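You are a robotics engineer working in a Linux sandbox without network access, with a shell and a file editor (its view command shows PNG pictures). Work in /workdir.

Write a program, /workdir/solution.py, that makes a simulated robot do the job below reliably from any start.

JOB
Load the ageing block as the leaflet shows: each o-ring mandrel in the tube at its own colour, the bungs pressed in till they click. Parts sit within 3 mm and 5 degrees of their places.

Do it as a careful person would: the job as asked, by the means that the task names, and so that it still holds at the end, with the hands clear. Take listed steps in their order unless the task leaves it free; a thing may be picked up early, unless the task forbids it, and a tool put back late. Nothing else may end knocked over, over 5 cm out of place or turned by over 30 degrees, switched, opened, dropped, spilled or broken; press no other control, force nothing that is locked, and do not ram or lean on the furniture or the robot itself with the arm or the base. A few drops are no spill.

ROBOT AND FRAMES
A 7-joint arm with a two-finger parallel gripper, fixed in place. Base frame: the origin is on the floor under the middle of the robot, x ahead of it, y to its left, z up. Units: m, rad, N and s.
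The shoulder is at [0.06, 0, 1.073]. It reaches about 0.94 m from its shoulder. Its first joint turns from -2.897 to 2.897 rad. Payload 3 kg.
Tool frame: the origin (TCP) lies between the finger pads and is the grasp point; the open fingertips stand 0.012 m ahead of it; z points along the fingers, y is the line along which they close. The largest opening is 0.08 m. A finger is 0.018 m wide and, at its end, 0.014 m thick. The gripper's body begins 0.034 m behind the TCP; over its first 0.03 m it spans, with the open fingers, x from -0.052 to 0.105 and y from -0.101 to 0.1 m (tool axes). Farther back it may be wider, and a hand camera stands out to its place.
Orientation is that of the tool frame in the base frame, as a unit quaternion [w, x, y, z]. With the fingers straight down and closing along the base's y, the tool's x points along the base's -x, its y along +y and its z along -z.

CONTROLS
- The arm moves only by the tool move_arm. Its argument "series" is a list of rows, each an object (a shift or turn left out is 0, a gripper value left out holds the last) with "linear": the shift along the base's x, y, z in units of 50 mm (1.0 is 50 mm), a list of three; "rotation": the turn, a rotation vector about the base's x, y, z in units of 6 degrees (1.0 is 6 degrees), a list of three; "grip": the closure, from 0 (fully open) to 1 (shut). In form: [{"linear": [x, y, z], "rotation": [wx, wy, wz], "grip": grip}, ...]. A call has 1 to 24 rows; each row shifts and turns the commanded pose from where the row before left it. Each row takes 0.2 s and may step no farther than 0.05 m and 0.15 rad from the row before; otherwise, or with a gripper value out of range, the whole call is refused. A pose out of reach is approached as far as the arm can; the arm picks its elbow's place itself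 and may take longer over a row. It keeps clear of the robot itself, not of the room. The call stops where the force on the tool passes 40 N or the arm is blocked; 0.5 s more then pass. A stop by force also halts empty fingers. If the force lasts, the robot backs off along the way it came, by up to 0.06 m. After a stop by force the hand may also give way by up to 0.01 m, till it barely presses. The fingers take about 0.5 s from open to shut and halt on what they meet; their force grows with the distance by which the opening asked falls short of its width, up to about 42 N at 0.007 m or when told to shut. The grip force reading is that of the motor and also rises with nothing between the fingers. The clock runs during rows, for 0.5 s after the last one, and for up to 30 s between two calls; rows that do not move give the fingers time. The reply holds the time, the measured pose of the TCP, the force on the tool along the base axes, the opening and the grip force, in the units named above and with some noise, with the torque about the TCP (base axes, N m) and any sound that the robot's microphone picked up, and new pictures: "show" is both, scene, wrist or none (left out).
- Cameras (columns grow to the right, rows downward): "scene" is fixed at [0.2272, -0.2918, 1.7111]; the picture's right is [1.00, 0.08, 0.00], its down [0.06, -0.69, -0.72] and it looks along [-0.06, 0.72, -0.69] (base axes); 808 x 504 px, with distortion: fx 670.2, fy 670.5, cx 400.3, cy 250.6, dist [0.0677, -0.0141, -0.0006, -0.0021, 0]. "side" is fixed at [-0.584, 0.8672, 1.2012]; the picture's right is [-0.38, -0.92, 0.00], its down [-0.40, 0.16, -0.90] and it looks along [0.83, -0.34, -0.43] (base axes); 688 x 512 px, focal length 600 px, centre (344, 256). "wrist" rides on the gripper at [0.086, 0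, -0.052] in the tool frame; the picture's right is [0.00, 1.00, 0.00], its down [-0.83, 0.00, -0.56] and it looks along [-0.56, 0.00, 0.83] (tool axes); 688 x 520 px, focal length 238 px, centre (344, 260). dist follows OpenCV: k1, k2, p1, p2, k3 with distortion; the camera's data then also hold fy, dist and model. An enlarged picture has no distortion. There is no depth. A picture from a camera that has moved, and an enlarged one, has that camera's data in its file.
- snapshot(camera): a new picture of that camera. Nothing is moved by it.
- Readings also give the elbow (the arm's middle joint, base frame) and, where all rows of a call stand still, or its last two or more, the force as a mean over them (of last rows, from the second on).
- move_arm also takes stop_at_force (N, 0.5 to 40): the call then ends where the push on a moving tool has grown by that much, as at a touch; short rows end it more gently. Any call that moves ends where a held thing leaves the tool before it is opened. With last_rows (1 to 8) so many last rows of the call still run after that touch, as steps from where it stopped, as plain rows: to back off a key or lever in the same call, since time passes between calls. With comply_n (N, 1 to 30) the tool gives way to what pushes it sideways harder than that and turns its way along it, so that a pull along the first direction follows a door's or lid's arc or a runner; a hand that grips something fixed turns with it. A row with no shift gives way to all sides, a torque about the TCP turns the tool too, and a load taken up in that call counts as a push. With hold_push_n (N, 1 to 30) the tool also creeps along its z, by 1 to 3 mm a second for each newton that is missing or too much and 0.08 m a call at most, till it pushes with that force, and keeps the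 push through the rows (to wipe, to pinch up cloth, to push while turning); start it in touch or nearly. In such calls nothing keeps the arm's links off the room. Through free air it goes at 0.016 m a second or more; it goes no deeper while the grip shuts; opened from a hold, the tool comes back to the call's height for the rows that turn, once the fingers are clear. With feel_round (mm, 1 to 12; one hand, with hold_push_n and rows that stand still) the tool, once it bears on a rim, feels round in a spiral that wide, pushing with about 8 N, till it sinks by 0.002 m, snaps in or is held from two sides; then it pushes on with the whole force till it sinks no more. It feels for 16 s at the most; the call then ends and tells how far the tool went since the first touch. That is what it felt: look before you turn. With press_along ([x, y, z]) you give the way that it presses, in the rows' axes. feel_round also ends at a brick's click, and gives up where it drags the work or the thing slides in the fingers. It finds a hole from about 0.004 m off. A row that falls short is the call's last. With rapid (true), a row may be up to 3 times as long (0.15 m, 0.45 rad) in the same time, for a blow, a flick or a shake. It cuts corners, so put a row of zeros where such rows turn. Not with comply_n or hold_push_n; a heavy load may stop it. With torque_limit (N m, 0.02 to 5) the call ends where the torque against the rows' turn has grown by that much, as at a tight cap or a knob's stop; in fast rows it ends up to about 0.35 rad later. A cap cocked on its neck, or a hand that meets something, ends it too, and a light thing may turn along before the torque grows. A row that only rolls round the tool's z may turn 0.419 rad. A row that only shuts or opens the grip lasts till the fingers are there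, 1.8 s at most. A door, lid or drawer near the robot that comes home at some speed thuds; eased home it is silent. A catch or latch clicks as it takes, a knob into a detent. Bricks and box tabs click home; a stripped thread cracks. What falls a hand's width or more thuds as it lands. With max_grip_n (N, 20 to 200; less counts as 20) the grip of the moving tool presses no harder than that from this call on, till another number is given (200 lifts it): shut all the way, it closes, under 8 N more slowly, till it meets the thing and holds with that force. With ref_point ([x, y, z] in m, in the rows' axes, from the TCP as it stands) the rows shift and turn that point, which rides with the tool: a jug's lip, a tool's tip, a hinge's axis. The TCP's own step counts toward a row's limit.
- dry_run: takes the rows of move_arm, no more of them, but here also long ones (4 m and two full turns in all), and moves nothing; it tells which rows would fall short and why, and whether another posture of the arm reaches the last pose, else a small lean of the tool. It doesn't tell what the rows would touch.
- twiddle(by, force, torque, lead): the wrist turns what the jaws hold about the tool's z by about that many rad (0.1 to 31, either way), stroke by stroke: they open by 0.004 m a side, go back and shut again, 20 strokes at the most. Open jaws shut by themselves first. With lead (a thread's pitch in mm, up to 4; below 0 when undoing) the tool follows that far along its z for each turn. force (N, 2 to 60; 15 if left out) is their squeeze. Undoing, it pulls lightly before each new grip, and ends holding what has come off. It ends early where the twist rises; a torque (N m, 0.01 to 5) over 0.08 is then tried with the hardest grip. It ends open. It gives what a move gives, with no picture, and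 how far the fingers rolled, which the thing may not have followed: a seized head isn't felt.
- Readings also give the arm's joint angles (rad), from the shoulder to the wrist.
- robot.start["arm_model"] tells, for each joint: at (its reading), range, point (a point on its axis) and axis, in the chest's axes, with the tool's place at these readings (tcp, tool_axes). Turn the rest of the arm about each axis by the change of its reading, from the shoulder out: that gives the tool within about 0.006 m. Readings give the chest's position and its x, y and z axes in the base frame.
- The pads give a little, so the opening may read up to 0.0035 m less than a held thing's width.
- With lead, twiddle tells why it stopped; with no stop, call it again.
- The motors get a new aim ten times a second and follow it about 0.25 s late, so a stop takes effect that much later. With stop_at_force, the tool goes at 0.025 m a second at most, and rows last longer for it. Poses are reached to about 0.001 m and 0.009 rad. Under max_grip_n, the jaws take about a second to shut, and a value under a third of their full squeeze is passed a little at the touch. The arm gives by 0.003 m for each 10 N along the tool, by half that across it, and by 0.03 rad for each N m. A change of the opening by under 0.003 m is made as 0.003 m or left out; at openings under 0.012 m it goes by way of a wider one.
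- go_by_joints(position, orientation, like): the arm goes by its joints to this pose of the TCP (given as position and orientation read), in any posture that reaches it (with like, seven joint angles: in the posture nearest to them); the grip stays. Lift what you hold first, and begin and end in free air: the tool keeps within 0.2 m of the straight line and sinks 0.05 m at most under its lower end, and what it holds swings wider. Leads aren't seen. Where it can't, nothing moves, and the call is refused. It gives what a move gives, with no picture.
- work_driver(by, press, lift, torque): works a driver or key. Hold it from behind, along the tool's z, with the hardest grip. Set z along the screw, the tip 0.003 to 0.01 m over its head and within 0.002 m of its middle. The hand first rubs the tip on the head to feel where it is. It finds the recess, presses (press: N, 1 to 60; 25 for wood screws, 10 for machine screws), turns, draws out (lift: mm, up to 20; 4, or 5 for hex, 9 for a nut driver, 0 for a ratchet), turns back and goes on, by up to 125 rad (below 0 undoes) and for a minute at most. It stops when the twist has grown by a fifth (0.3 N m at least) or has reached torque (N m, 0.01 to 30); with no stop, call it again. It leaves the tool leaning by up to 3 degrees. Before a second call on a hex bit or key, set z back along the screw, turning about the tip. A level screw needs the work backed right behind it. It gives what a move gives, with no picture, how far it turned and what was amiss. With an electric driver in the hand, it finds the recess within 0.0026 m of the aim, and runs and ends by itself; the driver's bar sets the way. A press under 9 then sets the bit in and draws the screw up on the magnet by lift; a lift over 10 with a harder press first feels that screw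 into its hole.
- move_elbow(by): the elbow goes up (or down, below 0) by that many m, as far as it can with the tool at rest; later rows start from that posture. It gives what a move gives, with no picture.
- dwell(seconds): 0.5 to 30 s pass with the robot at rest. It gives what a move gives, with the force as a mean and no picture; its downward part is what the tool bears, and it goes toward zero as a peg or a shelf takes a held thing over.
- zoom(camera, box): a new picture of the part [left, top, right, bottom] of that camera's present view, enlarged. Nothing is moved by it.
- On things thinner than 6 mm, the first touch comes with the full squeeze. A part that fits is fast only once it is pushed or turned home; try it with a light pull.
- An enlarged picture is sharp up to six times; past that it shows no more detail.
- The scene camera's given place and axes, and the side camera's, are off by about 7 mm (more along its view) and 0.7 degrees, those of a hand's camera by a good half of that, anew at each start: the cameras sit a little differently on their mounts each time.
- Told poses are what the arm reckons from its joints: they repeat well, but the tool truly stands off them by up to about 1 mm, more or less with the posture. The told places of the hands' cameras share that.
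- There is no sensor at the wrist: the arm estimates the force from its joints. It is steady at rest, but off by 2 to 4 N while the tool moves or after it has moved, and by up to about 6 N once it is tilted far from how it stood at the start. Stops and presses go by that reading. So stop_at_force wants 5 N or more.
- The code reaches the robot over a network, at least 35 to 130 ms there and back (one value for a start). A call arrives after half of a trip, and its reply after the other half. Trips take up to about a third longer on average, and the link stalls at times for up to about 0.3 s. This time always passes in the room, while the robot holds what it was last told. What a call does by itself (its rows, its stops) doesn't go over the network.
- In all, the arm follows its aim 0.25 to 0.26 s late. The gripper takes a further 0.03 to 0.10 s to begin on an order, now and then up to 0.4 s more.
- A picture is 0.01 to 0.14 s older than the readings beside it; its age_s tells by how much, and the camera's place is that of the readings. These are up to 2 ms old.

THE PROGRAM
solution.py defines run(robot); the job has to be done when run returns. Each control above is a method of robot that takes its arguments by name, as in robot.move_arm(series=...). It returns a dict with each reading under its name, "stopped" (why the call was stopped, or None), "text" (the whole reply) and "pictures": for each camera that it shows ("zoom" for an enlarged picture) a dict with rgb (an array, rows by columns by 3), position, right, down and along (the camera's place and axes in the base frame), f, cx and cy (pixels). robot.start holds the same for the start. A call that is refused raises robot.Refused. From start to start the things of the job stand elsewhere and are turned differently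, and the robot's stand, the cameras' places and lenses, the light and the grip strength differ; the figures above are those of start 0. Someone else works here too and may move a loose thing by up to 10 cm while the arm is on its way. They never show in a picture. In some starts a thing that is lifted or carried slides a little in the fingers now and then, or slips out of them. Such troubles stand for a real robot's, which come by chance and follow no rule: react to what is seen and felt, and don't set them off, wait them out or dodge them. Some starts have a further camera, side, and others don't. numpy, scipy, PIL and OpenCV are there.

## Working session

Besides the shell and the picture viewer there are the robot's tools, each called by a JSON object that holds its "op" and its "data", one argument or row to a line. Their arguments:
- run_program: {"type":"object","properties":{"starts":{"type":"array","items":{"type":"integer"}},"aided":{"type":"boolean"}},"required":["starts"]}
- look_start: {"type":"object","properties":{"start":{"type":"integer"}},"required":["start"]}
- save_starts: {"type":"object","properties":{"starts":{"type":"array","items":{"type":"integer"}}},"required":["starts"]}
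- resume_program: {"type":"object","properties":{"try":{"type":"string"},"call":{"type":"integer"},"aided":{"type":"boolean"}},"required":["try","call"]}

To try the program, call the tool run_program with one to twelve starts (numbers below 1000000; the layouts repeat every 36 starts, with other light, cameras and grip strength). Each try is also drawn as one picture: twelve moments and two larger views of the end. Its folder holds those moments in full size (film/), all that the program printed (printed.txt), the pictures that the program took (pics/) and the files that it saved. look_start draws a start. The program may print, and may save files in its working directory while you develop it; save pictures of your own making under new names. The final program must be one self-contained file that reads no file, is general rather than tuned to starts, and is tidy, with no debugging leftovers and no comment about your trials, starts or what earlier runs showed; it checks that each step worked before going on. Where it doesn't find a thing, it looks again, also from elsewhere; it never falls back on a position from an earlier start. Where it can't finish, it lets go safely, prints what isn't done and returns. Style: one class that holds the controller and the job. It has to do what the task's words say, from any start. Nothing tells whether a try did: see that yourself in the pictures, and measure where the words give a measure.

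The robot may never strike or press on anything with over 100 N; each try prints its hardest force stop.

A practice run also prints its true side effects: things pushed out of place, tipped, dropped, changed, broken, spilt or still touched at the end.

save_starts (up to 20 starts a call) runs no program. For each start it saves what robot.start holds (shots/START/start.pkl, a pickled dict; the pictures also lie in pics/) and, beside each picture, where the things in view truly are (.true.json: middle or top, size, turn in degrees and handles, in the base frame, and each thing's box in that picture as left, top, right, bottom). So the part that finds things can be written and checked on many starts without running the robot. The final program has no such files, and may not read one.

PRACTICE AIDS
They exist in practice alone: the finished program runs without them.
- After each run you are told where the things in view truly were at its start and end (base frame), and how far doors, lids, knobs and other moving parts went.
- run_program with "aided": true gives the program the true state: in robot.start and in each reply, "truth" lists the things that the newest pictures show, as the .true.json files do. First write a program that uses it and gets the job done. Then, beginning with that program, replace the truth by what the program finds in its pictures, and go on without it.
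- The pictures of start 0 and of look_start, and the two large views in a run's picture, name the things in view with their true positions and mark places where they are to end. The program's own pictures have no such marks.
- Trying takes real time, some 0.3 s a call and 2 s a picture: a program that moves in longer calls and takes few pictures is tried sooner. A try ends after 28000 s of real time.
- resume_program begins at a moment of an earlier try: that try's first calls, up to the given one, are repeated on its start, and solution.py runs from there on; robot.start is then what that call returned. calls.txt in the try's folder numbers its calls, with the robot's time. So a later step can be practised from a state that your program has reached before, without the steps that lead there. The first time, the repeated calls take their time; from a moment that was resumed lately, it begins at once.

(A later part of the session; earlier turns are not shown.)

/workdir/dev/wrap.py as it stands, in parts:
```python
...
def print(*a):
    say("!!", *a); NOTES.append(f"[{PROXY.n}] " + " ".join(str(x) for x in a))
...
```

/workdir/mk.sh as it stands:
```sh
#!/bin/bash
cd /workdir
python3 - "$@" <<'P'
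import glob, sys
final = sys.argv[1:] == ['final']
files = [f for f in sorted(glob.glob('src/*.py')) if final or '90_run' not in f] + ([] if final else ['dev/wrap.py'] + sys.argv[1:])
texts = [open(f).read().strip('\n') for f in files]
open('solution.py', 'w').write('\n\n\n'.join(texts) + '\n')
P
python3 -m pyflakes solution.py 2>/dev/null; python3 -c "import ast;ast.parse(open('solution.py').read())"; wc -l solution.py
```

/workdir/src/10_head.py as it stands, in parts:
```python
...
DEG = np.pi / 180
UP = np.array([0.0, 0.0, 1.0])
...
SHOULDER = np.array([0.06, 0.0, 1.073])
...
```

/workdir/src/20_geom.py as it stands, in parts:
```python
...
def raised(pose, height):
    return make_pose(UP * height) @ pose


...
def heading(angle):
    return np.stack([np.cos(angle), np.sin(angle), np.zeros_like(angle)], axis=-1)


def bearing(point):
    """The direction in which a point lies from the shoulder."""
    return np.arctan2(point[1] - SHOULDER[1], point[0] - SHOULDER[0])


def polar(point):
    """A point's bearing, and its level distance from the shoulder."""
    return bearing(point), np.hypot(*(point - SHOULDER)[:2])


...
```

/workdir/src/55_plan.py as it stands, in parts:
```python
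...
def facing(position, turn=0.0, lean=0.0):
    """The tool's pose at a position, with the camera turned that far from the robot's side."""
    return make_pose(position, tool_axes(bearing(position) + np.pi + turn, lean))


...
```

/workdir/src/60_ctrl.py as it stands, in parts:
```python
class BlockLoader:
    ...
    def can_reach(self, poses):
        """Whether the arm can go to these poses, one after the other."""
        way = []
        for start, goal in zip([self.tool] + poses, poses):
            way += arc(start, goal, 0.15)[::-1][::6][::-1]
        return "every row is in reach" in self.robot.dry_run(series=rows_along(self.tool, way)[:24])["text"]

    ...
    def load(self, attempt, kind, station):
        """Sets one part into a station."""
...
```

View /workdir/runs/035_start122/film.png

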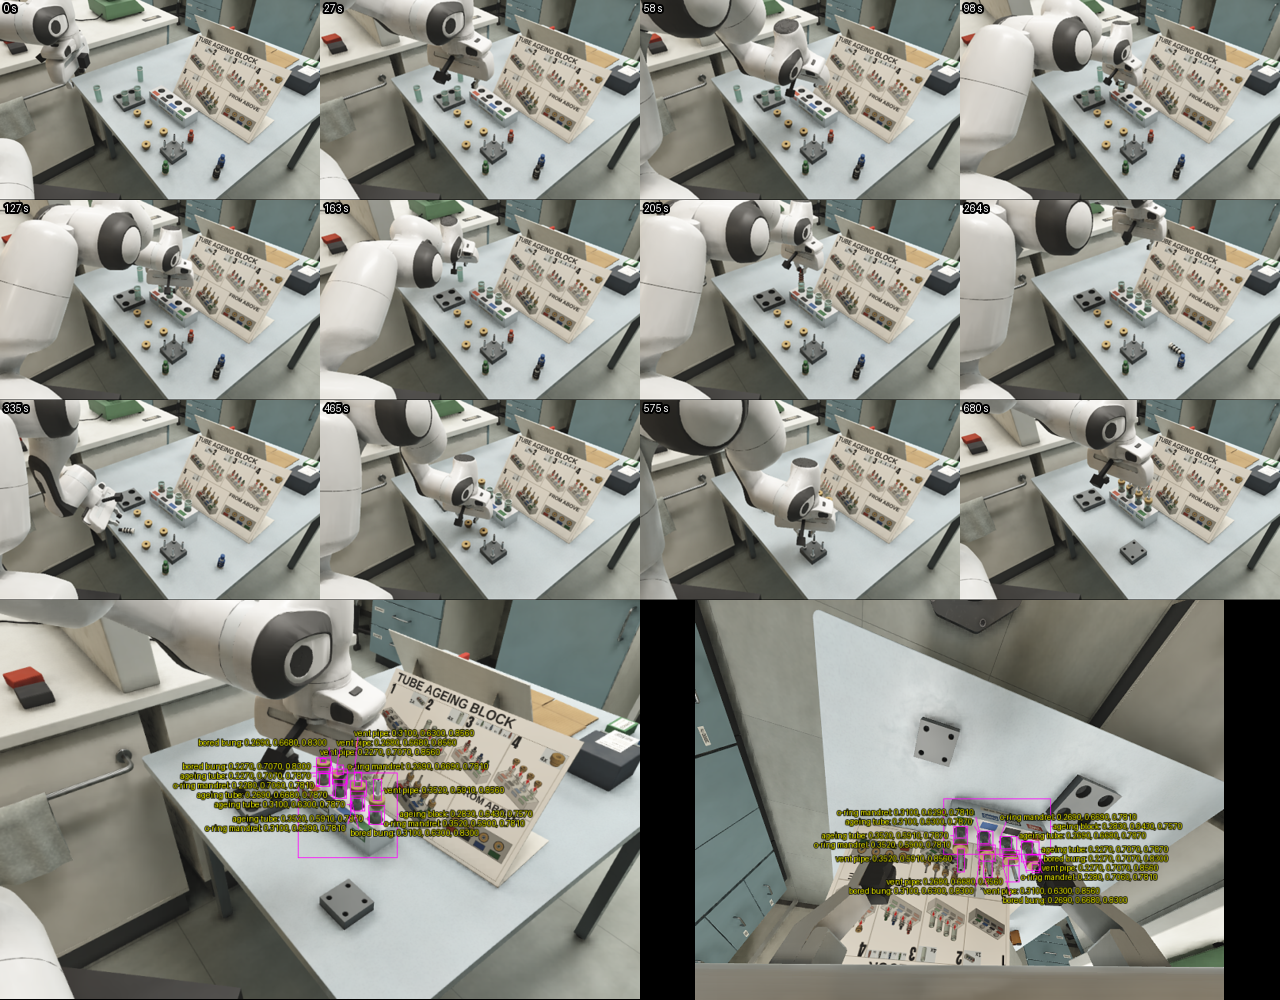

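```bash
cd /workdir; ./mk.sh final; python3 dev/lint.py; grep -n "truth\|open(\|pickle\|print(" solution.py; md5sum solution.py; cp solution.py final_v1.py
```

```text
1874 solution.py
unused in free_hand {'attempt'}
once: ['__init__']
self undefined set() self unused set()
long [] blank3 0
1855:                print(f"Setback: {trouble}.")
1870:            print(f"Not done: the {STATIONS[station]} station, from its {kind} on.")
fcdf7be3adec537a244859cbb2bb14a0  solution.py
```

{"op": "run_program", "data": {
  "starts": [20,21,22,23,24,25,26,27,28,29],
  "aided": false
}}

```text
start 20: the program ran to its end; ended at 662 s after 462 calls; force stops 0; side effects: none; picture: runs/036_start20/film.png
truly, at the start (base frame, m): ageing block middle [0.184, 0.59, 0.757], turned -44.0 degrees; ageing tube middle [-0.125, 0.799, 0.772], turned 131.0 degrees; ageing tube middle [-0.065, 0.551, 0.772], turned 14.0 degrees; ageing tube middle [0.005, 0.831, 0.772], turned 171.0 degrees; ageing tube middle [0.04, 0.74, 0.772], turned -24.0 degrees; o-ring mandrel middle [0.304, 0.269, 0.762], turned 128.0 degrees; o-ring mandrel middle [0.234, 0.314, 0.762], turned -89.0 degrees; o-ring mandrel middle [0.438, 0.377, 0.762], turned 121.0 degrees; o-ring mandrel middle [0.309, 0.343, 0.762], turned -8.0 degrees; vent pipe middle [0.314, 0.474, 0.766], turned 13.0 degrees; vent pipe middle [0.324, 0.43, 0.766], turned 13.0 degrees; vent pipe middle [0.359, 0.485, 0.766], turned 13.0 degrees; vent pipe middle [0.369, 0.44, 0.766], turned 13.0 degrees; bored bung middle [0.028, 0.547, 0.742], turned -44.0 degrees; bored bung middle [0.09, 0.506, 0.742], turned 173.0 degrees; bored bung middle [0.175, 0.361, 0.742], turned 121.0 degrees
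truly, at the end (base frame, m): ageing block middle [0.184, 0.59, 0.757], turned -44.0 degrees; ageing tube middle [0.21, 0.576, 0.787], turned -83.0 degrees; ageing tube middle [0.169, 0.616, 0.787], turned 27.0 degrees; ageing tube middle [0.251, 0.537, 0.787], turned -120.0 degrees; ageing tube middle [0.129, 0.656, 0.787], turned 61.0 degrees; o-ring mandrel middle [0.129, 0.657, 0.781], turned -97.0 degrees; o-ring mandrel middle [0.168, 0.616, 0.781], turned -42.0 degrees; o-ring mandrel middle [0.209, 0.575, 0.781], turned -73.0 degrees; o-ring mandrel middle [0.251, 0.537, 0.781], turned 59.0 degrees; vent pipe middle [0.25, 0.536, 0.856], turned -8.0 degrees; vent pipe middle [0.128, 0.656, 0.856], turned 15.0 degrees; vent pipe middle [0.209, 0.576, 0.856], turned 45.0 degrees; vent pipe middle [0.17, 0.616, 0.856], turned -74.0 degrees; bored bung middle [0.169, 0.616, 0.83], turned 27.0 degrees; bored bung middle [0.21, 0.576, 0.83], turned 7.0 degrees; bored bung middle [0.129, 0.656, 0.83], turned -29.0 degrees
Setback: a bung isn't where it was.

start 21: the program ran to its end; ended at 560 s after 411 calls; force stops 0; side effects: none; picture: runs/036_start21/film.png
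truly, at the start (base frame, m): ageing block middle [0.528, 0.494, 0.757], turned 140.0 degrees; ageing tube middle [0.183, 0.73, 0.772], turned -44.0 degrees; ageing tube middle [0.216, 0.551, 0.772], turned -7.0 degrees; ageing tube middle [0.257, 0.762, 0.772], turned 11.0 degrees; ageing tube middle [0.435, 0.636, 0.772], turned -117.0 degrees; o-ring mandrel middle [0.584, 0.28, 0.762], turned 32.0 degrees; o-ring mandrel middle [0.494, 0.28, 0.762], turned 38.0 degrees; o-ring mandrel middle [0.707, 0.223, 0.762], turned 146.0 degrees; o-ring mandrel middle [0.608, 0.144, 0.762], turned -87.0 degrees; vent pipe middle [0.639, 0.384, 0.766], turned 42.0 degrees; vent pipe middle [0.67, 0.35, 0.766], turned 42.0 degrees; vent pipe middle [0.673, 0.415, 0.766], turned 42.0 degrees; vent pipe middle [0.704, 0.381, 0.766], turned 42.0 degrees; bored bung middle [0.405, 0.479, 0.742], turned -175.0 degrees; bored bung middle [0.5, 0.39, 0.742], turned 112.0 degrees; bored bung middle [0.39, 0.398, 0.742], turned 34.0 degrees
truly, at the end (base frame, m): ageing block middle [0.528, 0.494, 0.757], turned 140.0 degrees; ageing tube middle [0.588, 0.433, 0.787], turned -5.0 degrees; ageing tube middle [0.544, 0.469, 0.787], turned -17.0 degrees; ageing tube middle [0.457, 0.543, 0.787], turned 119.0 degrees; ageing tube middle [0.501, 0.506, 0.787], turned -118.0 degrees; o-ring mandrel middle [0.587, 0.433, 0.781], turned 120.0 degrees; o-ring mandrel middle [0.544, 0.469, 0.781], turned 80.0 degrees; o-ring mandrel middle [0.5, 0.505, 0.781], turned -121.0 degrees; o-ring mandrel middle [0.456, 0.543, 0.781], turned 5.0 degrees; vent pipe middle [0.501, 0.505, 0.856], turned 95.0 degrees; vent pipe middle [0.587, 0.432, 0.856], turned 85.0 degrees; vent pipe middle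 [0.456, 0.542, 0.856], turned 54.0 degrees; vent pipe middle [0.544, 0.469, 0.856], turned 85.0 degrees; bored bung middle [0.457, 0.543, 0.83], turned 29.0 degrees; bored bung middle [0.501, 0.506, 0.83], turned -118.0 degrees; bored bung middle [0.544, 0.469, 0.83], turned 73.0 degrees

start 22: the program ran to its end; ended at 620 s after 431 calls; force stops 0; side effects: none; picture: runs/036_start22/film.png
truly, at the start (base frame, m): ageing block middle [0.599, 0.424, 0.757], turned -61.0 degrees; ageing tube middle [0.227, 0.531, 0.776], turned 47.0 degrees; ageing tube middle [0.381, 0.437, 0.772], turned 78.0 degrees; ageing tube middle [0.389, 0.692, 0.772], turned 178.0 degrees; ageing tube middle [0.415, 0.355, 0.772], turned -126.0 degrees; o-ring mandrel middle [0.781, 0.313, 0.762], turned 33.0 degrees; o-ring mandrel middle [0.599, 0.094, 0.762], turned -23.0 degrees; o-ring mandrel middle [0.649, 0.215, 0.762], turned 77.0 degrees; o-ring mandrel middle [0.656, 0.069, 0.762], turned -162.0 degrees; vent pipe middle [0.549, 0.26, 0.766], turned 42.0 degrees; vent pipe middle [0.579, 0.226, 0.766], turned 42.0 degrees; vent pipe middle [0.583, 0.291, 0.766], turned 42.0 degrees; vent pipe middle [0.614, 0.256, 0.766], turned 42.0 degrees; bored bung middle [0.306, 0.405, 0.742], turned -39.0 degrees; bored bung middle [0.472, 0.23, 0.742], turned 73.0 degrees; bored bung middle [0.457, 0.311, 0.742], turned -19.0 degrees
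truly, at the end (base frame, m): ageing block middle [0.599, 0.424, 0.757], turned -61.0 degrees; ageing tube middle [0.565, 0.503, 0.787], turned 108.0 degrees; ageing tube middle [0.592, 0.453, 0.787], turned 131.0 degrees; ageing tube middle [0.649, 0.354, 0.787], turned 9.0 degrees; ageing tube middle [0.62, 0.403, 0.787], turned -150.0 degrees; o-ring mandrel middle [0.566, 0.504, 0.781], turned 131.0 degrees; o-ring mandrel middle [0.592, 0.453, 0.781], turned -23.0 degrees; o-ring mandrel middle [0.62, 0.404, 0.781], turned 56.0 degrees; o-ring mandrel middle [0.649, 0.354, 0.781], turned 38.0 degrees; vent pipe middle [0.592, 0.453, 0.856], turned 55.0 degrees; vent pipe middle [0.565, 0.503, 0.856], turned 85.0 degrees; vent pipe middle [0.649, 0.354, 0.856], turned 32.0 degrees; vent pipe middle [0.62, 0.403, 0.856], turned -12.0 degrees; bored bung middle [0.592, 0.453, 0.83], turned 41.0 degrees; bored bung middle [0.565, 0.503, 0.83], turned -162.0 degrees; bored bung middle [0.649, 0.354, 0.83], turned -171.0 degrees

start 23: the program ran to its end; ended at 559 s after 401 calls; force stops 0; side effects: none; picture: runs/036_start23/film.png
truly, at the start (base frame, m): ageing block middle [0.52, 0.381, 0.757], turned 72.0 degrees; ageing tube middle [0.426, 0.663, 0.772], turned -59.0 degrees; ageing tube middle [0.428, 0.563, 0.772], turned -101.0 degrees; ageing tube middle [0.467, 0.782, 0.772], turned -20.0 degrees; ageing tube middle [0.57, 0.597, 0.776], turned 13.0 degrees; o-ring mandrel middle [0.575, 0.105, 0.762], turned 38.0 degrees; o-ring mandrel middle [0.392, 0.186, 0.762], turned -60.0 degrees; o-ring mandrel middle [0.441, 0.144, 0.762], turned 12.0 degrees; o-ring mandrel middle [0.404, 0.061, 0.762], turned 156.0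 degrees; vent pipe middle [0.501, 0.218, 0.766], turned -2.0 degrees; vent pipe middle [0.5, 0.172, 0.766], turned -2.0 degrees; vent pipe middle [0.547, 0.216, 0.766], turned -2.0 degrees; vent pipe middle [0.546, 0.17, 0.766], turned -2.0 degrees; bored bung middle [0.384, 0.499, 0.742], turned -133.0 degrees; bored bung middle [0.387, 0.439, 0.742], turned 15.0 degrees; bored bung middle [0.399, 0.356, 0.742], turned 49.0 degrees
truly, at the end (base frame, m): ageing block middle [0.52, 0.381, 0.757], turned 72.0 degrees; ageing tube middle [0.502, 0.357, 0.787], turned -99.0 degrees; ageing tube middle [0.485, 0.303, 0.787], turned -151.0 degrees; ageing tube middle [0.537, 0.465, 0.787], turned -133.0 degrees; ageing tube middle [0.52, 0.411, 0.787], turned 3.0 degrees; o-ring mandrel middle [0.484, 0.303, 0.781], turned 49.0 degrees; o-ring mandrel middle [0.503, 0.357, 0.781], turned -115.0 degrees; o-ring mandrel middle [0.521, 0.411, 0.781], turned 80.0 degrees; o-ring mandrel middle [0.538, 0.465, 0.781], turned 139.0 degrees; vent pipe middle [0.537, 0.465, 0.856], turned -49.0 degrees; vent pipe middle [0.484, 0.303, 0.856], turned -45.0 degrees; vent pipe middle [0.52, 0.41, 0.856], turned -15.0 degrees; vent pipe middle [0.502, 0.357, 0.856], turned -45.0 degrees; bored bung middle [0.502, 0.357, 0.83], turned -99.0 degrees; bored bung middle [0.52, 0.411, 0.83], turned 93.0 degrees; bored bung middle [0.537, 0.465, 0.83], turned 137.0 degrees

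start 24: the program ran to its end; ended at 595 s after 423 calls; force stops 0; side effects: none; picture: runs/036_start24/film.png
truly, at the start (base frame, m): ageing block middle [0.611, 0.179, 0.757], turned -70.0 degrees; ageing tube middle [0.42, 0.494, 0.772], turned -149.0 degrees; ageing tube middle [0.389, 0.352, 0.772], turned 83.0 degrees; ageing tube middle [0.669, 0.372, 0.772], turned -142.0 degrees; ageing tube middle [0.584, 0.337, 0.772], turned -2.0 degrees; o-ring mandrel middle [0.574, -0.108, 0.762], turned -1.0 degrees; o-ring mandrel middle [0.368, -0.044, 0.762], turned 11.0 degrees; o-ring mandrel middle [0.487, -0.146, 0.762], turned -37.0 degrees; o-ring mandrel middle [0.373, -0.114, 0.762], turned -158.0 degrees; vent pipe middle [0.438, 0.029, 0.766], turned -18.0 degrees; vent pipe middle [0.424, -0.015, 0.766], turned -18.0 degrees; vent pipe middle [0.482, 0.015, 0.766], turned -18.0 degrees; vent pipe middle [0.468, -0.029, 0.766], turned -18.0 degrees; bored bung middle [0.449, 0.199, 0.742], turned -10.0 degrees; bored bung middle [0.465, 0.282, 0.742], turned -152.0 degrees; bored bung middle [0.465, 0.095, 0.742], turned -84.0 degrees
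truly, at the end (base frame, m): ageing block middle [0.611, 0.179, 0.757], turned -70.0 degrees; ageing tube middle [0.629, 0.155, 0.787], turned -77.0 degrees; ageing tube middle [0.61, 0.209, 0.787], turned 154.0 degrees; ageing tube middle [0.591, 0.263, 0.787], turned -73.0 degrees; ageing tube middle [0.648, 0.102, 0.787], turned 132.0 degrees; o-ring mandrel middle [0.591, 0.264, 0.781], turned 113.0 degrees; o-ring mandrel middle [0.61, 0.21, 0.781], turned 80.0 degrees; o-ring mandrel middle [0.628, 0.155, 0.781], turned 34.0 degrees; o-ring mandrel middle [0.649, 0.101, 0.781], turned -6.0 degrees; vent pipe middle [0.59, 0.263, 0.856], turned -10.0 degrees; vent pipe middle [0.61, 0.209, 0.856], turned 5.0 degrees; vent pipe middle [0.629, 0.155, 0.856], turned -23.0 degrees; vent pipe middle [0.648, 0.102, 0.856], turned -5.0 degrees; bored bung middle [0.591, 0.263, 0.83], turned 107.0 degrees; bored bung middle [0.61, 0.209, 0.83], turned -116.0 degrees; bored bung middle [0.648, 0.102, 0.83], turned 132.0 degrees

start 25: the program ran to its end; ended at 625 s after 430 calls; force stops 1, the hardest at 49 N; side effects: none; picture: runs/036_start25/film.png
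truly, at the start (base frame, m): ageing block middle [0.523, 0.496, 0.757], turned -47.0 degrees; ageing tube middle [0.158, 0.647, 0.772], turned -160.0 degrees; ageing tube middle [0.253, 0.525, 0.772], turned -179.0 degrees; ageing tube middle [0.284, 0.737, 0.772], turned -62.0 degrees; ageing tube middle [0.361, 0.598, 0.776], turned 31.0 degrees; o-ring mandrel middle [0.595, 0.248, 0.762], turned -88.0 degrees; o-ring mandrel middle [0.551, 0.223, 0.762], turned -48.0 degrees; o-ring mandrel middle [0.804, 0.298, 0.762], turned 12.0 degrees; o-ring mandrel middle [0.613, 0.138, 0.762], turned 45.0 degrees; vent pipe middle [0.669, 0.346, 0.766], turned 32.0 degrees; vent pipe middle [0.694, 0.307, 0.766], turned 32.0 degrees; vent pipe middle [0.708, 0.37, 0.766], turned 32.0 degrees; vent pipe middle [0.733, 0.331, 0.766], turned 32.0 degrees; bored bung middle [0.344, 0.485, 0.742], turned -147.0 degrees; bored bung middle [0.435, 0.437, 0.742], turned 71.0 degrees; bored bung middle [0.507, 0.258, 0.742], turned 53.0 degrees
truly, at the end (base frame, m): ageing block middle [0.523, 0.496, 0.757], turned -47.0 degrees; ageing tube middle [0.51, 0.522, 0.787], turned 153.0 degrees; ageing tube middle [0.472, 0.565, 0.787], turned -71.0 degrees; ageing tube middle [0.588, 0.44, 0.787], turned 153.0 degrees; ageing tube middle [0.548, 0.481, 0.787], turned 18.0 degrees; o-ring mandrel middle [0.472, 0.564, 0.781], turned 89.0 degrees; o-ring mandrel middle [0.51, 0.522, 0.781], turned -9.0 degrees; o-ring mandrel middle [0.549, 0.482, 0.781], turned 89.0 degrees; o-ring mandrel middle [0.587, 0.439, 0.781], turned -96.0 degrees; vent pipe middle [0.51, 0.522, 0.856], turned 67.0 degrees; vent pipe middle [0.471, 0.565, 0.856], turned 96.0 degrees; vent pipe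 middle [0.548, 0.481, 0.856], turned -5.0 degrees; vent pipe middle [0.587, 0.44, 0.856], turned 43.0 degrees; bored bung middle [0.51, 0.522, 0.83], turned -117.0 degrees; bored bung middle [0.548, 0.481, 0.83], turned 108.0 degrees; bored bung middle [0.472, 0.565, 0.83], turned -161.0 degrees

start 26: the program ran to its end; ended at 547 s after 399 calls; force stops 0; side effects: none; picture: runs/036_start26/film.png
truly, at the start (base frame, m): ageing block middle [0.543, 0.35, 0.757], turned -103.0 degrees; ageing tube middle [0.374, 0.673, 0.772], turned -10.0 degrees; ageing tube middle [0.403, 0.438, 0.772], turned -7.0 degrees; ageing tube middle [0.493, 0.609, 0.776], turned 2.0 degrees; ageing tube middle [0.495, 0.546, 0.776], turned 2.0 degrees; o-ring mandrel middle [0.599, 0.152, 0.762], turned 74.0 degrees; o-ring mandrel middle [0.356, 0.275, 0.762], turned 93.0 degrees; o-ring mandrel middle [0.54, 0.001, 0.762], turned -160.0 degrees; o-ring mandrel middle [0.388, 0.058, 0.762], turned -5.0 degrees; vent pipe middle [0.43, 0.156, 0.766], turned 13.0 degrees; vent pipe middle [0.44, 0.111, 0.766], turned 13.0 degrees; vent pipe middle [0.475, 0.166, 0.766], turned 13.0 degrees; vent pipe middle [0.485, 0.121, 0.766], turned 13.0 degrees; bored bung middle [0.392, 0.339, 0.742], turned 76.0 degrees; bored bung middle [0.346, 0.412, 0.742], turned -149.0 degrees; bored bung middle [0.428, 0.264, 0.742], turned 168.0 degrees
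truly, at the end (base frame, m): ageing block middle [0.543, 0.35, 0.757], turned -103.0 degrees; ageing tube middle [0.533, 0.265, 0.787], turned 34.0 degrees; ageing tube middle [0.558, 0.375, 0.787], turned 71.0 degrees; ageing tube middle [0.546, 0.32, 0.787], turned 60.0 degrees; ageing tube middle [0.572, 0.431, 0.787], turned -7.0 degrees; o-ring mandrel middle [0.571, 0.432, 0.781], turned 90.0 degrees; o-ring mandrel middle [0.558, 0.374, 0.781], turned -161.0 degrees; o-ring mandrel middle [0.546, 0.319, 0.781], turned -91.0 degrees; o-ring mandrel middle [0.533, 0.264, 0.781], turned 61.0 degrees; vent pipe middle [0.572, 0.432, 0.856], turned -31.0 degrees; vent pipe middle [0.559, 0.375, 0.856], turned -5.0 degrees; vent pipe middle [0.546, 0.32, 0.856], turned -30.0 degrees; vent pipe middle [0.533, 0.265, 0.856], turned -9.0 degrees; bored bung middle [0.558, 0.375, 0.83], turned 161.0 degrees; bored bung middle [0.572, 0.431, 0.83], turned -97.0 degrees; bored bung middle [0.533, 0.265, 0.83], turned -56.0 degrees

start 27: the program ran to its end; ended at 789 s after 608 calls; force stops 0; side effects: none; picture: runs/036_start27/film.png
truly, at the start (base frame, m): ageing block middle [0.217, 0.543, 0.757], turned -61.0 degrees; ageing tube middle [-0.128, 0.713, 0.772], turned -178.0 degrees; ageing tube middle [-0.048, 0.549, 0.772], turned -64.0 degrees; ageing tube middle [0.05, 0.723, 0.772], turned 79.0 degrees; ageing tube middle [0.086, 0.648, 0.772], turned -88.0 degrees; o-ring mandrel middle [0.344, 0.402, 0.762], turned -104.0 degrees; o-ring mandrel middle [0.329, 0.266, 0.762], turned -54.0 degrees; o-ring mandrel middle [0.404, 0.317, 0.762], turned 122.0 degrees; o-ring mandrel middle [0.195, 0.26, 0.762], turned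 -171.0 degrees; vent pipe middle [0.191, 0.344, 0.766], turned 53.0 degrees; vent pipe middle [0.228, 0.316, 0.766], turned 53.0 degrees; vent pipe middle [0.219, 0.38, 0.766], turned 53.0 degrees; vent pipe middle [0.256, 0.353, 0.766], turned 53.0 degrees; bored bung middle [0.081, 0.417, 0.742], turned 39.0 degrees; bored bung middle [0.102, 0.507, 0.742], turned -170.0 degrees; bored bung middle [0.171, 0.429, 0.742], turned 48.0 degrees
truly, at the end (base frame, m): ageing block middle [0.217, 0.543, 0.757], turned -61.0 degrees; ageing tube middle [0.239, 0.522, 0.787], turned 177.0 degrees; ageing tube middle [0.211, 0.573, 0.787], turned -75.0 degrees; ageing tube middle [0.184, 0.623, 0.787], turned 103.0 degrees; ageing tube middle [0.267, 0.473, 0.787], turned -128.0 degrees; o-ring mandrel middle [0.184, 0.622, 0.781], turned -61.0 degrees; o-ring mandrel middle [0.211, 0.572, 0.781], turned -32.0 degrees; o-ring mandrel middle [0.239, 0.523, 0.781], turned 179.0 degrees; o-ring mandrel middle [0.195, 0.26, 0.762], turned -171.0 degrees; vent pipe middle [0.184, 0.622, 0.856], turned 11.0 degrees; vent pipe middle [0.211, 0.572, 0.856], turned 42.0 degrees; vent pipe middle [0.239, 0.522, 0.856], turned 11.0 degrees; vent pipe middle [0.256, 0.353, 0.766], turned 53.0 degrees; bored bung middle [0.184, 0.623, 0.83], turned 103.0 degrees; bored bung middle [0.211, 0.573, 0.83], turned -75.0 degrees; bored bung middle [0.171, 0.429, 0.742], turned 48.0 degrees
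Setback: no mandrel can be reached.
Setback: no mandrel can be reached.
Setback: no mandrel can be reached.
Setback: no mandrel can be reached.
Setback: no mandrel can be reached.
Setback: no mandrel can be reached.
Setback: no mandrel can be reached.
Setback: a bung isn't where it was.
Not done: the green station, from its mandrel on.

start 28: the program ran to its end; ended at 566 s after 406 calls; force stops 0; side effects: none; picture: runs/036_start28/film.png
truly, at the start (base frame, m): ageing block middle [0.462, 0.601, 0.757], turned -38.0 degrees; ageing tube middle [0.108, 0.693, 0.772], turned 48.0 degrees; ageing tube middle [0.187, 0.563, 0.772], turned -133.0 degrees; ageing tube middle [0.196, 0.785, 0.772], turned 5.0 degrees; ageing tube middle [0.327, 0.579, 0.772], turned -29.0 degrees; o-ring mandrel middle [0.622, 0.461, 0.762], turned -36.0 degrees; o-ring mandrel middle [0.557, 0.279, 0.762], turned -112.0 degrees; o-ring mandrel middle [0.597, 0.339, 0.762], turned -142.0 degrees; o-ring mandrel middle [0.679, 0.354, 0.762], turned -13.0 degrees; vent pipe middle [0.435, 0.321, 0.766], turned 65.0 degrees; vent pipe middle [0.477, 0.301, 0.766], turned 65.0 degrees; vent pipe middle [0.455, 0.363, 0.766], turned 65.0 degrees; vent pipe middle [0.497, 0.343, 0.766], turned 65.0 degrees; bored bung middle [0.405, 0.507, 0.742], turned -10.0 degrees; bored bung middle [0.279, 0.508, 0.742], turned 158.0 degrees; bored bung middle [0.422, 0.432, 0.742], turned 109.0 degrees
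truly, at the end (base frame, m): ageing block middle [0.462, 0.601, 0.757], turned -38.0 degrees; ageing tube middle [0.444, 0.625, 0.787], turned 6.0 degrees; ageing tube middle [0.399, 0.66, 0.787], turned -132.0 degrees; ageing tube middle [0.535, 0.555, 0.787], turned 56.0 degrees; ageing tube middle [0.489, 0.591, 0.787], turned -62.0 degrees; o-ring mandrel middle [0.4, 0.659, 0.781], turned 2.0 degrees; o-ring mandrel middle [0.443, 0.626, 0.781], turned -49.0 degrees; o-ring mandrel middle [0.49, 0.591, 0.781], turned -93.0 degrees; o-ring mandrel middle [0.534, 0.556, 0.781], turned -1.0 degrees; vent pipe middle [0.444, 0.625, 0.856], turned 83.0 degrees; vent pipe middle [0.399, 0.66, 0.856], turned 96.0 degrees; vent pipe middle [0.535, 0.555, 0.856], turned 72.0 degrees; vent pipe middle [0.489, 0.591, 0.856], turned 86.0 degrees; bored bung middle [0.489, 0.591, 0.83], turned 28.0 degrees; bored bung middle [0.444, 0.625, 0.83], turned -174.0 degrees; bored bung middle [0.535, 0.555, 0.83], turned 146.0 degrees

start 29: the program ran to its end; ended at 748 s after 500 calls; force stops 0; side effects: none; picture: runs/036_start29/film.png
truly, at the start (base frame, m): ageing block middle [0.417, 0.608, 0.757], turned -38.0 degrees; ageing tube middle [0.049, 0.696, 0.776], turned 53.0 degrees; ageing tube middle [0.238, 0.64, 0.772], turned 92.0 degrees; ageing tube middle [0.212, 0.824, 0.772], turned 40.0 degrees; ageing tube middle [0.253, 0.755, 0.772], turned -156.0 degrees; o-ring mandrel middle [0.3, 0.37, 0.762], turned -50.0 degrees; o-ring mandrel middle [0.381, 0.353, 0.762], turned -23.0 degrees; o-ring mandrel middle [0.504, 0.378, 0.762], turned -134.0 degrees; o-ring mandrel middle [0.467, 0.422, 0.762], turned 65.0 degrees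; vent pipe middle [0.353, 0.484, 0.766], turned 19.0 degrees; vent pipe middle [0.368, 0.44, 0.766], turned 19.0 degrees; vent pipe middle [0.396, 0.499, 0.766], turned 19.0 degrees; vent pipe middle [0.411, 0.455, 0.766], turned 19.0 degrees; bored bung middle [0.167, 0.532, 0.742], turned -127.0 degrees; bored bung middle [0.266, 0.569, 0.742], turned 80.0 degrees; bored bung middle [0.243, 0.495, 0.742], turned -11.0 degrees
truly, at the end (base frame, m): ageing block middle [0.417, 0.608, 0.757], turned -38.0 degrees; ageing tube middle [0.355, 0.668, 0.787], turned -162.0 degrees; ageing tube middle [0.4, 0.632, 0.787], turned 72.0 degrees; ageing tube middle [0.49, 0.563, 0.787], turned 119.0 degrees; ageing tube middle [0.445, 0.597, 0.787], turned 36.0 degrees; o-ring mandrel middle [0.355, 0.668, 0.781], turned 137.0 degrees; o-ring mandrel middle [0.401, 0.633, 0.781], turned 34.0 degrees; o-ring mandrel middle [0.444, 0.597, 0.781], turned 72.0 degrees; o-ring mandrel middle [0.489, 0.562, 0.781], turned -119.0 degrees; vent pipe middle [0.355, 0.668, 0.856], turned 15.0 degrees; vent pipe middle [0.49, 0.563, 0.856], turned 5.0 degrees; vent pipe middle [0.4, 0.632, 0.856], turned 15.0 degrees; vent pipe middle [0.444, 0.597, 0.856], turned 28.0 degrees; bored bung middle [0.4, 0.632, 0.83], turned -108.0 degrees; bored bung middle [0.355, 0.667, 0.83], turned 18.0 degrees; bored bung middle [0.49, 0.563, 0.83], turned 29.0 degrees
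Setback: the mandrel slipped out of the fingers.
Setback: the mandrel isn't seen in its place.
```

```bash
cd /workdir; ls runs/036_start27; grep -n "dry_run" runs/036_start27/calls.txt | wc -l; sed -n 168,200p runs/036_start27/calls.txt | cut -c1-260; grep -n -i "force\b.*49\|passed\|stopped" runs/036_start25/calls.txt | grep -v "as much as" | cut -c1-260 | head
```

```text
calls.txt
film
film.png
pics
printed.txt
solution.py
145
168 260.3 s move_arm
169 261.4 s move_arm
170 263.0 s move_arm
171 263.1 s zoom
172 263.4 s dry_run
173 263.5 s dry_run
174 263.7 s dry_run
175 263.8 s dry_run
176 263.9 s dry_run
177 264.0 s dry_run
178 264.2 s dry_run
179 264.3 s dry_run
180 264.4 s dry_run
181 264.6 s dry_run
182 264.9 s dry_run
183 265.0 s dry_run
184 265.1 s dry_run
185 265.4 s dry_run
186 265.6 s dry_run
187 265.7 s dry_run
188 268.5 s move_arm
189 268.6 s snapshot
190 268.8 s zoom
191 272.7 s move_arm
192 272.9 s snapshot
193 273.0 s zoom
194 278.6 s move_arm
195 279.4 s move_arm
196 279.5 s snapshot
197 279.7 s zoom
198 284.0 s move_arm
199 285.1 s move_elbow
200 285.2 s snapshot
```

View /workdir/runs/036_start27/film.png

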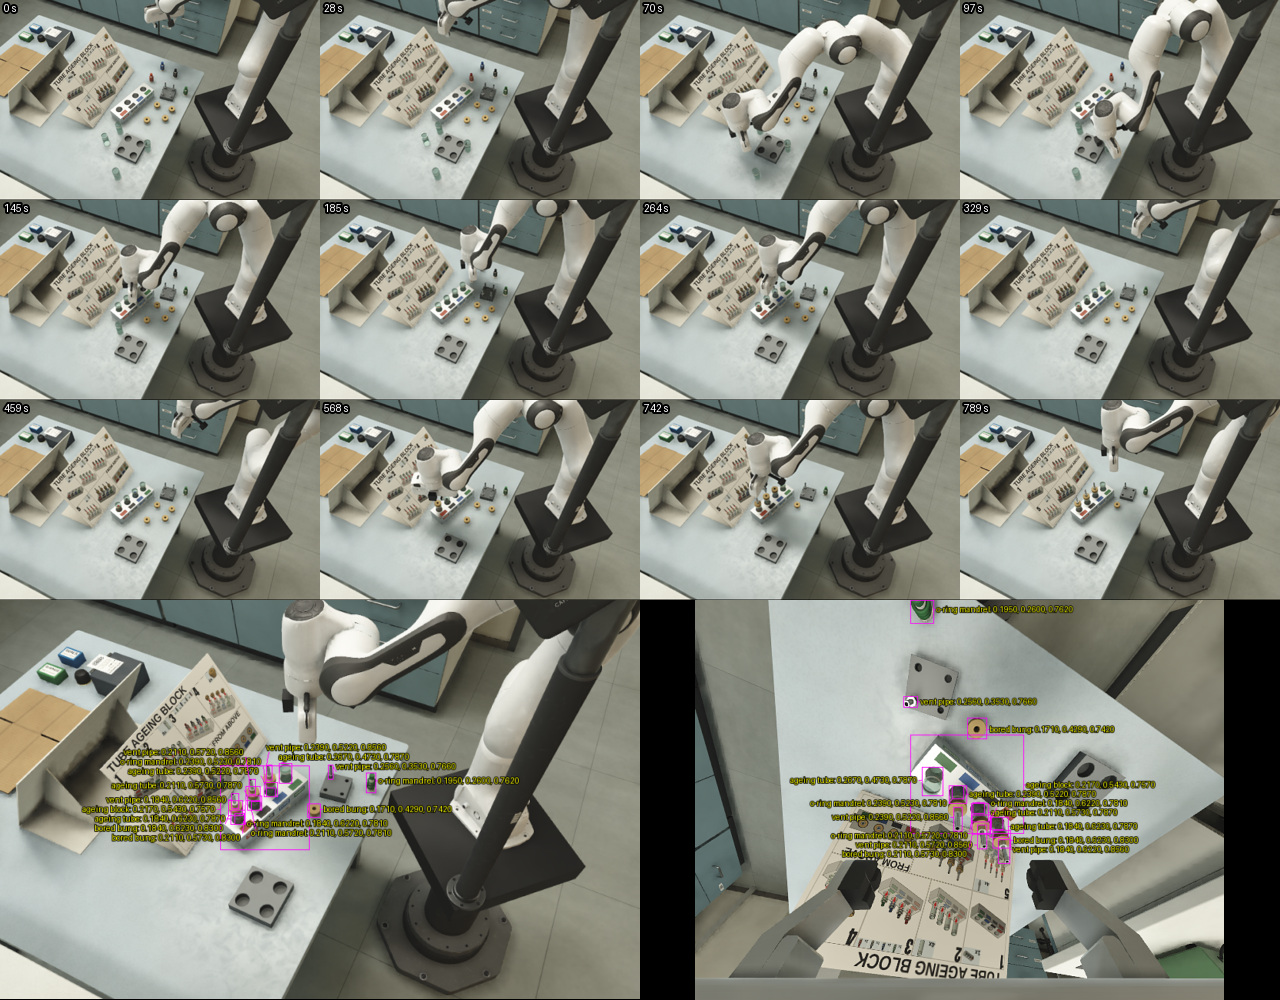

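```bash
cd /workdir; cat > dev/x_near.py <<'E'


def EXPERIMENT(job):
    import builtins, collections
    texts = collections.Counter()
    for xy in ([0.195, 0.26], [0.06, 0.25], [0.25, 0.17], [0.30, 0.0], [0.17, 0.22]):
        builtins.print(xy, "radius", round(polar(np.array([*xy, 0]))[1], 3))
        for lean in (0, 24, -24, 45):
            row = ""
            for turn in range(-90, 190, 30):
                tool = facing(np.array([*xy, 0.792]), turn * DEG, lean * DEG)
                ok = job.can_reach([raised(tool, 0.05), tool]); row += " +" if ok else " ."
                if not ok: texts[re.sub(r"[\d.]+", "#", job.robot.texts[-1])[:300]] += 1; last = job.robot.texts[-1]
                if not ok and xy[0] == 0.195 and lean == 0 and turn == 0: builtins.print(last)
            builtins.print("  lean", lean, row)
    for t, n in texts.most_common(5): builtins.print(n, t)
import re
STATE = None
_run = run
def run(robot):
    robot.start = {**robot.move_arm(series=[{}]), "pictures": robot.snapshot(camera="wrist")["pictures"]}
    _run(robot)
E
./mk.sh dev/x_near.py
```

```text
2027 solution.py
```

{"op": "resume_program", "data": {
  "try": "036_start27",
  "call": 171,
  "aided": true
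}}

```text
start 27: the program ran to its end; ended at 289 s after 202 calls; force stops 0; side effects: none; picture: runs/037_start27/film.png
truly, at the start (base frame, m): ageing block middle [0.217, 0.543, 0.757], turned -61.0 degrees; ageing tube middle [-0.128, 0.713, 0.772], turned -178.0 degrees; ageing tube middle [-0.048, 0.549, 0.772], turned -64.0 degrees; ageing tube middle [0.05, 0.723, 0.772], turned 79.0 degrees; ageing tube middle [0.086, 0.648, 0.772], turned -88.0 degrees; o-ring mandrel middle [0.344, 0.402, 0.762], turned -104.0 degrees; o-ring mandrel middle [0.329, 0.266, 0.762], turned -54.0 degrees; o-ring mandrel middle [0.404, 0.317, 0.762], turned 122.0 degrees; o-ring mandrel middle [0.195, 0.26, 0.762], turned -171.0 degrees; vent pipe middle [0.191, 0.344, 0.766], turned 53.0 degrees; vent pipe middle [0.228, 0.316, 0.766], turned 53.0 degrees; vent pipe middle [0.219, 0.38, 0.766], turned 53.0 degrees; vent pipe middle [0.256, 0.353, 0.766], turned 53.0 degrees; bored bung middle [0.081, 0.417, 0.742], turned 39.0 degrees; bored bung middle [0.102, 0.507, 0.742], turned -170.0 degrees; bored bung middle [0.171, 0.429, 0.742], turned 48.0 degrees
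truly, at the end (base frame, m): ageing block middle [0.217, 0.543, 0.757], turned -61.0 degrees; ageing tube middle [0.239, 0.523, 0.787], turned 152.0 degrees; ageing tube middle [0.212, 0.573, 0.787], turned -94.0 degrees; ageing tube middle [0.185, 0.623, 0.787], turned 39.0 degrees; ageing tube middle [0.267, 0.473, 0.787], turned -128.0 degrees; o-ring mandrel middle [0.186, 0.622, 0.781], turned -134.0 degrees; o-ring mandrel middle [0.212, 0.574, 0.781], turned -55.0 degrees; o-ring mandrel middle [0.238, 0.523, 0.781], turned 132.0 degrees; o-ring mandrel middle [0.195, 0.26, 0.762], turned -171.0 degrees; vent pipe middle [0.191, 0.344, 0.766], turned 53.0 degrees; vent pipe middle [0.228, 0.316, 0.766], turned 53.0 degrees; vent pipe middle [0.219, 0.38, 0.766], turned 53.0 degrees; vent pipe middle [0.256, 0.353, 0.766], turned 53.0 degrees; bored bung middle [0.081, 0.417, 0.742], turned 39.0 degrees; bored bung middle [0.102, 0.507, 0.742], turned -170.0 degrees; bored bung middle [0.171, 0.429, 0.742], turned 48.0 degrees
[0.195, 0.26] radius 0.293
would fall short: row 2 (row 2: joint 4 at its end (1 is at the shoulder); short by 0.019 m and 0.0 rad; another posture of the arm reaches the last pose)
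  lean 0  . . . . . . . . . .
  lean 24  + . . + + + + + + +
  lean -24  + + + + + + + + + .
  lean 45  . . . . . + + + + +
[0.06, 0.25] radius 0.25
  lean 0  . . . . . . . . . .
  lean 24  . . . . + . + + + +
  lean -24  + + + + + + . . . .
  lean 45  . . . . . + + + + +
[0.25, 0.17] radius 0.255
  lean 0  . . . . . . . . . .
  lean 24  . . . . + . + + + +
  lean -24  + + + + + + . . + .
  lean 45  . . . . . + + + + +
[0.3, 0.0] radius 0.24
  lean 0  . . . . . . . . . .
  lean 24  . . . . . . . + + +
  lean -24  + + + + + + . . . .
  lean 45  + . . . . . + + + +
[0.17, 0.22] radius 0.246
  lean 0  . . . . . . . . . .
  lean 24  . . . . + . . + + +
  lean -24  . + + + + + . . . .
  lean 45  . . . . . + + + + +
29 would fall short: row # (row #: the arm would meet the robot's body; short by # m and # rad; another posture of the arm reaches the last pose)
28 would fall short: row #, # (row #: the arm would meet the robot's body; short by # m and # rad; another posture of the arm reaches the last pose)
21 would fall short: row # (row #: joint # at its end (# is at the shoulder); short by # m and # rad; another posture of the arm reaches the last pose)
10 would fall short: row #, # (row #: joint #, # at its end (# is at the shoulder); short by # m and # rad; another posture of the arm reaches the last pose)
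6 would fall short: row #, # (row #: the arm would meet the robot's body; short by # m and # rad; no clear posture reaches the last pose from here; it does with the tool turned by [-#, #, -#] rad about the base axes)

loaded 0 clicked 0 calls 200 real 42
```

```bash
cd /workdir; python3 - <<'E'
import pickle,glob
print({tuple(round(x,3) for x in pickle.load(open(f,'rb'))['chest position']) for f in glob.glob('shots/*/start.pkl')}, len(glob.glob('shots/*/start.pkl')))
E
grep "^mandrel" runs/033_start89/detail.txt | cut -c1-140; grep "^bung" runs/034_start112/detail.txt | cut -c1-140
cat > dev/x_near.py <<'E'


def EXPERIMENT(job):
    rng = np.random.default_rng(0); out = []
    for _ in range(500):
        r, a = rng.uniform(0.2, 0.38), bearing(job.tool[:3, 3]) + rng.uniform(-1.2, 0.5)
        tool = facing(SHOULDER * [1, 1, 0] + heading(a) * r + UP * rng.uniform(0.75, 0.93), rng.uniform(-100, 190) * DEG, rng.choice([0, 0, 12, -12, 24, -24, 32, -32]) * DEG)
        ok = job.can_reach([tool]); out.append((tool, ok, job.robot.texts[-1]))
    pickle.dump(out, open("near.pkl", "wb"))
_run = run
def run(robot):
    robot.start = {**robot.move_arm(series=[{}]), "pictures": robot.snapshot(camera="wrist")["pictures"]}
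    _run(robot)
E
./mk.sh dev/x_near.py
```

```text
{(-0.0, -0.0, 1.073)} 20
mandrel 0 tilt 0 call 113 t 175.7: at [ 447. -237.  730.] turn 11 lean 0 hold [ 0.  0. 62.] open 30 plan s 0.3
mandrel 1 tilt 0 call 135 t 203.1: at [ 213. -226.  730.] turn -4 lean 0 hold [ 0.  0. 62.] open 30 plan s 0.8
mandrel 2 tilt 0 call 159 t 238.2: at [ 438. -289.  730.] turn 7 lean 0 hold [ 0.  0. 62.] open 30 plan s 0.3
mandrel 3 tilt 0 call 182 t 267.5: at [ 272. -213.  730.] turn -5 lean 0 hold [ 0.  0. 62.] open 30 plan s 0.4
bung 0 tilt 0 call 200 t 285.6: at [  67. -312.  730.] turn -1 lean 0 hold [ 0.  0. 22.] open 49 plan s 0.4
bung 1 tilt 0 call 230 t 324.0: at [ 342. -357.  730.] turn 2 lean 0 hold [ 0.  0. 22.] open 49 plan s 0.7
bung 2 tilt 0 call 257 t 359.2: at [ 258. -369.  730.] turn -8 lean 0 hold [ 0.  0. 22.] open 49 plan s 0.6
bung 2 tilt 0 call 292 t 411.1: at [ 258. -369.  730.] turn -8 lean 0 hold [ 0.  0. 22.] open 49 plan s 1.9
bung 3 tilt 0 call 328 t 460.4: at [ 106. -396.  730.] turn 23 lean 0 hold [ 0.  0. 22.] open 49 plan s 0.4
2018 solution.py
```

{"op": "resume_program", "data": {
  "try": "036_start27",
  "call": 171,
  "aided": true
}}

```text
start 27: the program ran to its end; ended at 327 s after 502 calls; force stops 0; side effects: none; picture: runs/038_start27/film.png
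truly, at the start (base frame, m): ageing block middle [0.217, 0.543, 0.757], turned -61.0 degrees; ageing tube middle [-0.128, 0.713, 0.772], turned -178.0 degrees; ageing tube middle [-0.048, 0.549, 0.772], turned -64.0 degrees; ageing tube middle [0.05, 0.723, 0.772], turned 79.0 degrees; ageing tube middle [0.086, 0.648, 0.772], turned -88.0 degrees; o-ring mandrel middle [0.344, 0.402, 0.762], turned -104.0 degrees; o-ring mandrel middle [0.329, 0.266, 0.762], turned -54.0 degrees; o-ring mandrel middle [0.404, 0.317, 0.762], turned 122.0 degrees; o-ring mandrel middle [0.195, 0.26, 0.762], turned -171.0 degrees; vent pipe middle [0.191, 0.344, 0.766], turned 53.0 degrees; vent pipe middle [0.228, 0.316, 0.766], turned 53.0 degrees; vent pipe middle [0.219, 0.38, 0.766], turned 53.0 degrees; vent pipe middle [0.256, 0.353, 0.766], turned 53.0 degrees; bored bung middle [0.081, 0.417, 0.742], turned 39.0 degrees; bored bung middle [0.102, 0.507, 0.742], turned -170.0 degrees; bored bung middle [0.171, 0.429, 0.742], turned 48.0 degrees
truly, at the end (base frame, m): ageing block middle [0.217, 0.543, 0.757], turned -61.0 degrees; ageing tube middle [0.239, 0.523, 0.787], turned 152.0 degrees; ageing tube middle [0.212, 0.573, 0.787], turned -94.0 degrees; ageing tube middle [0.185, 0.623, 0.787], turned 39.0 degrees; ageing tube middle [0.267, 0.473, 0.787], turned -128.0 degrees; o-ring mandrel middle [0.186, 0.622, 0.781], turned -134.0 degrees; o-ring mandrel middle [0.212, 0.574, 0.781], turned -55.0 degrees; o-ring mandrel middle [0.238, 0.523, 0.781], turned 132.0 degrees; o-ring mandrel middle [0.195, 0.26, 0.762], turned -171.0 degrees; vent pipe middle [0.191, 0.344, 0.766], turned 53.0 degrees; vent pipe middle [0.228, 0.316, 0.766], turned 53.0 degrees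; vent pipe middle [0.219, 0.38, 0.766], turned 53.0 degrees; vent pipe middle [0.256, 0.353, 0.766], turned 53.0 degrees; bored bung middle [0.081, 0.417, 0.742], turned 39.0 degrees; bored bung middle [0.102, 0.507, 0.742], turned -170.0 degrees; bored bung middle [0.171, 0.429, 0.742], turned 48.0 degrees

loaded 0 clicked 0 calls 500 real 79
```

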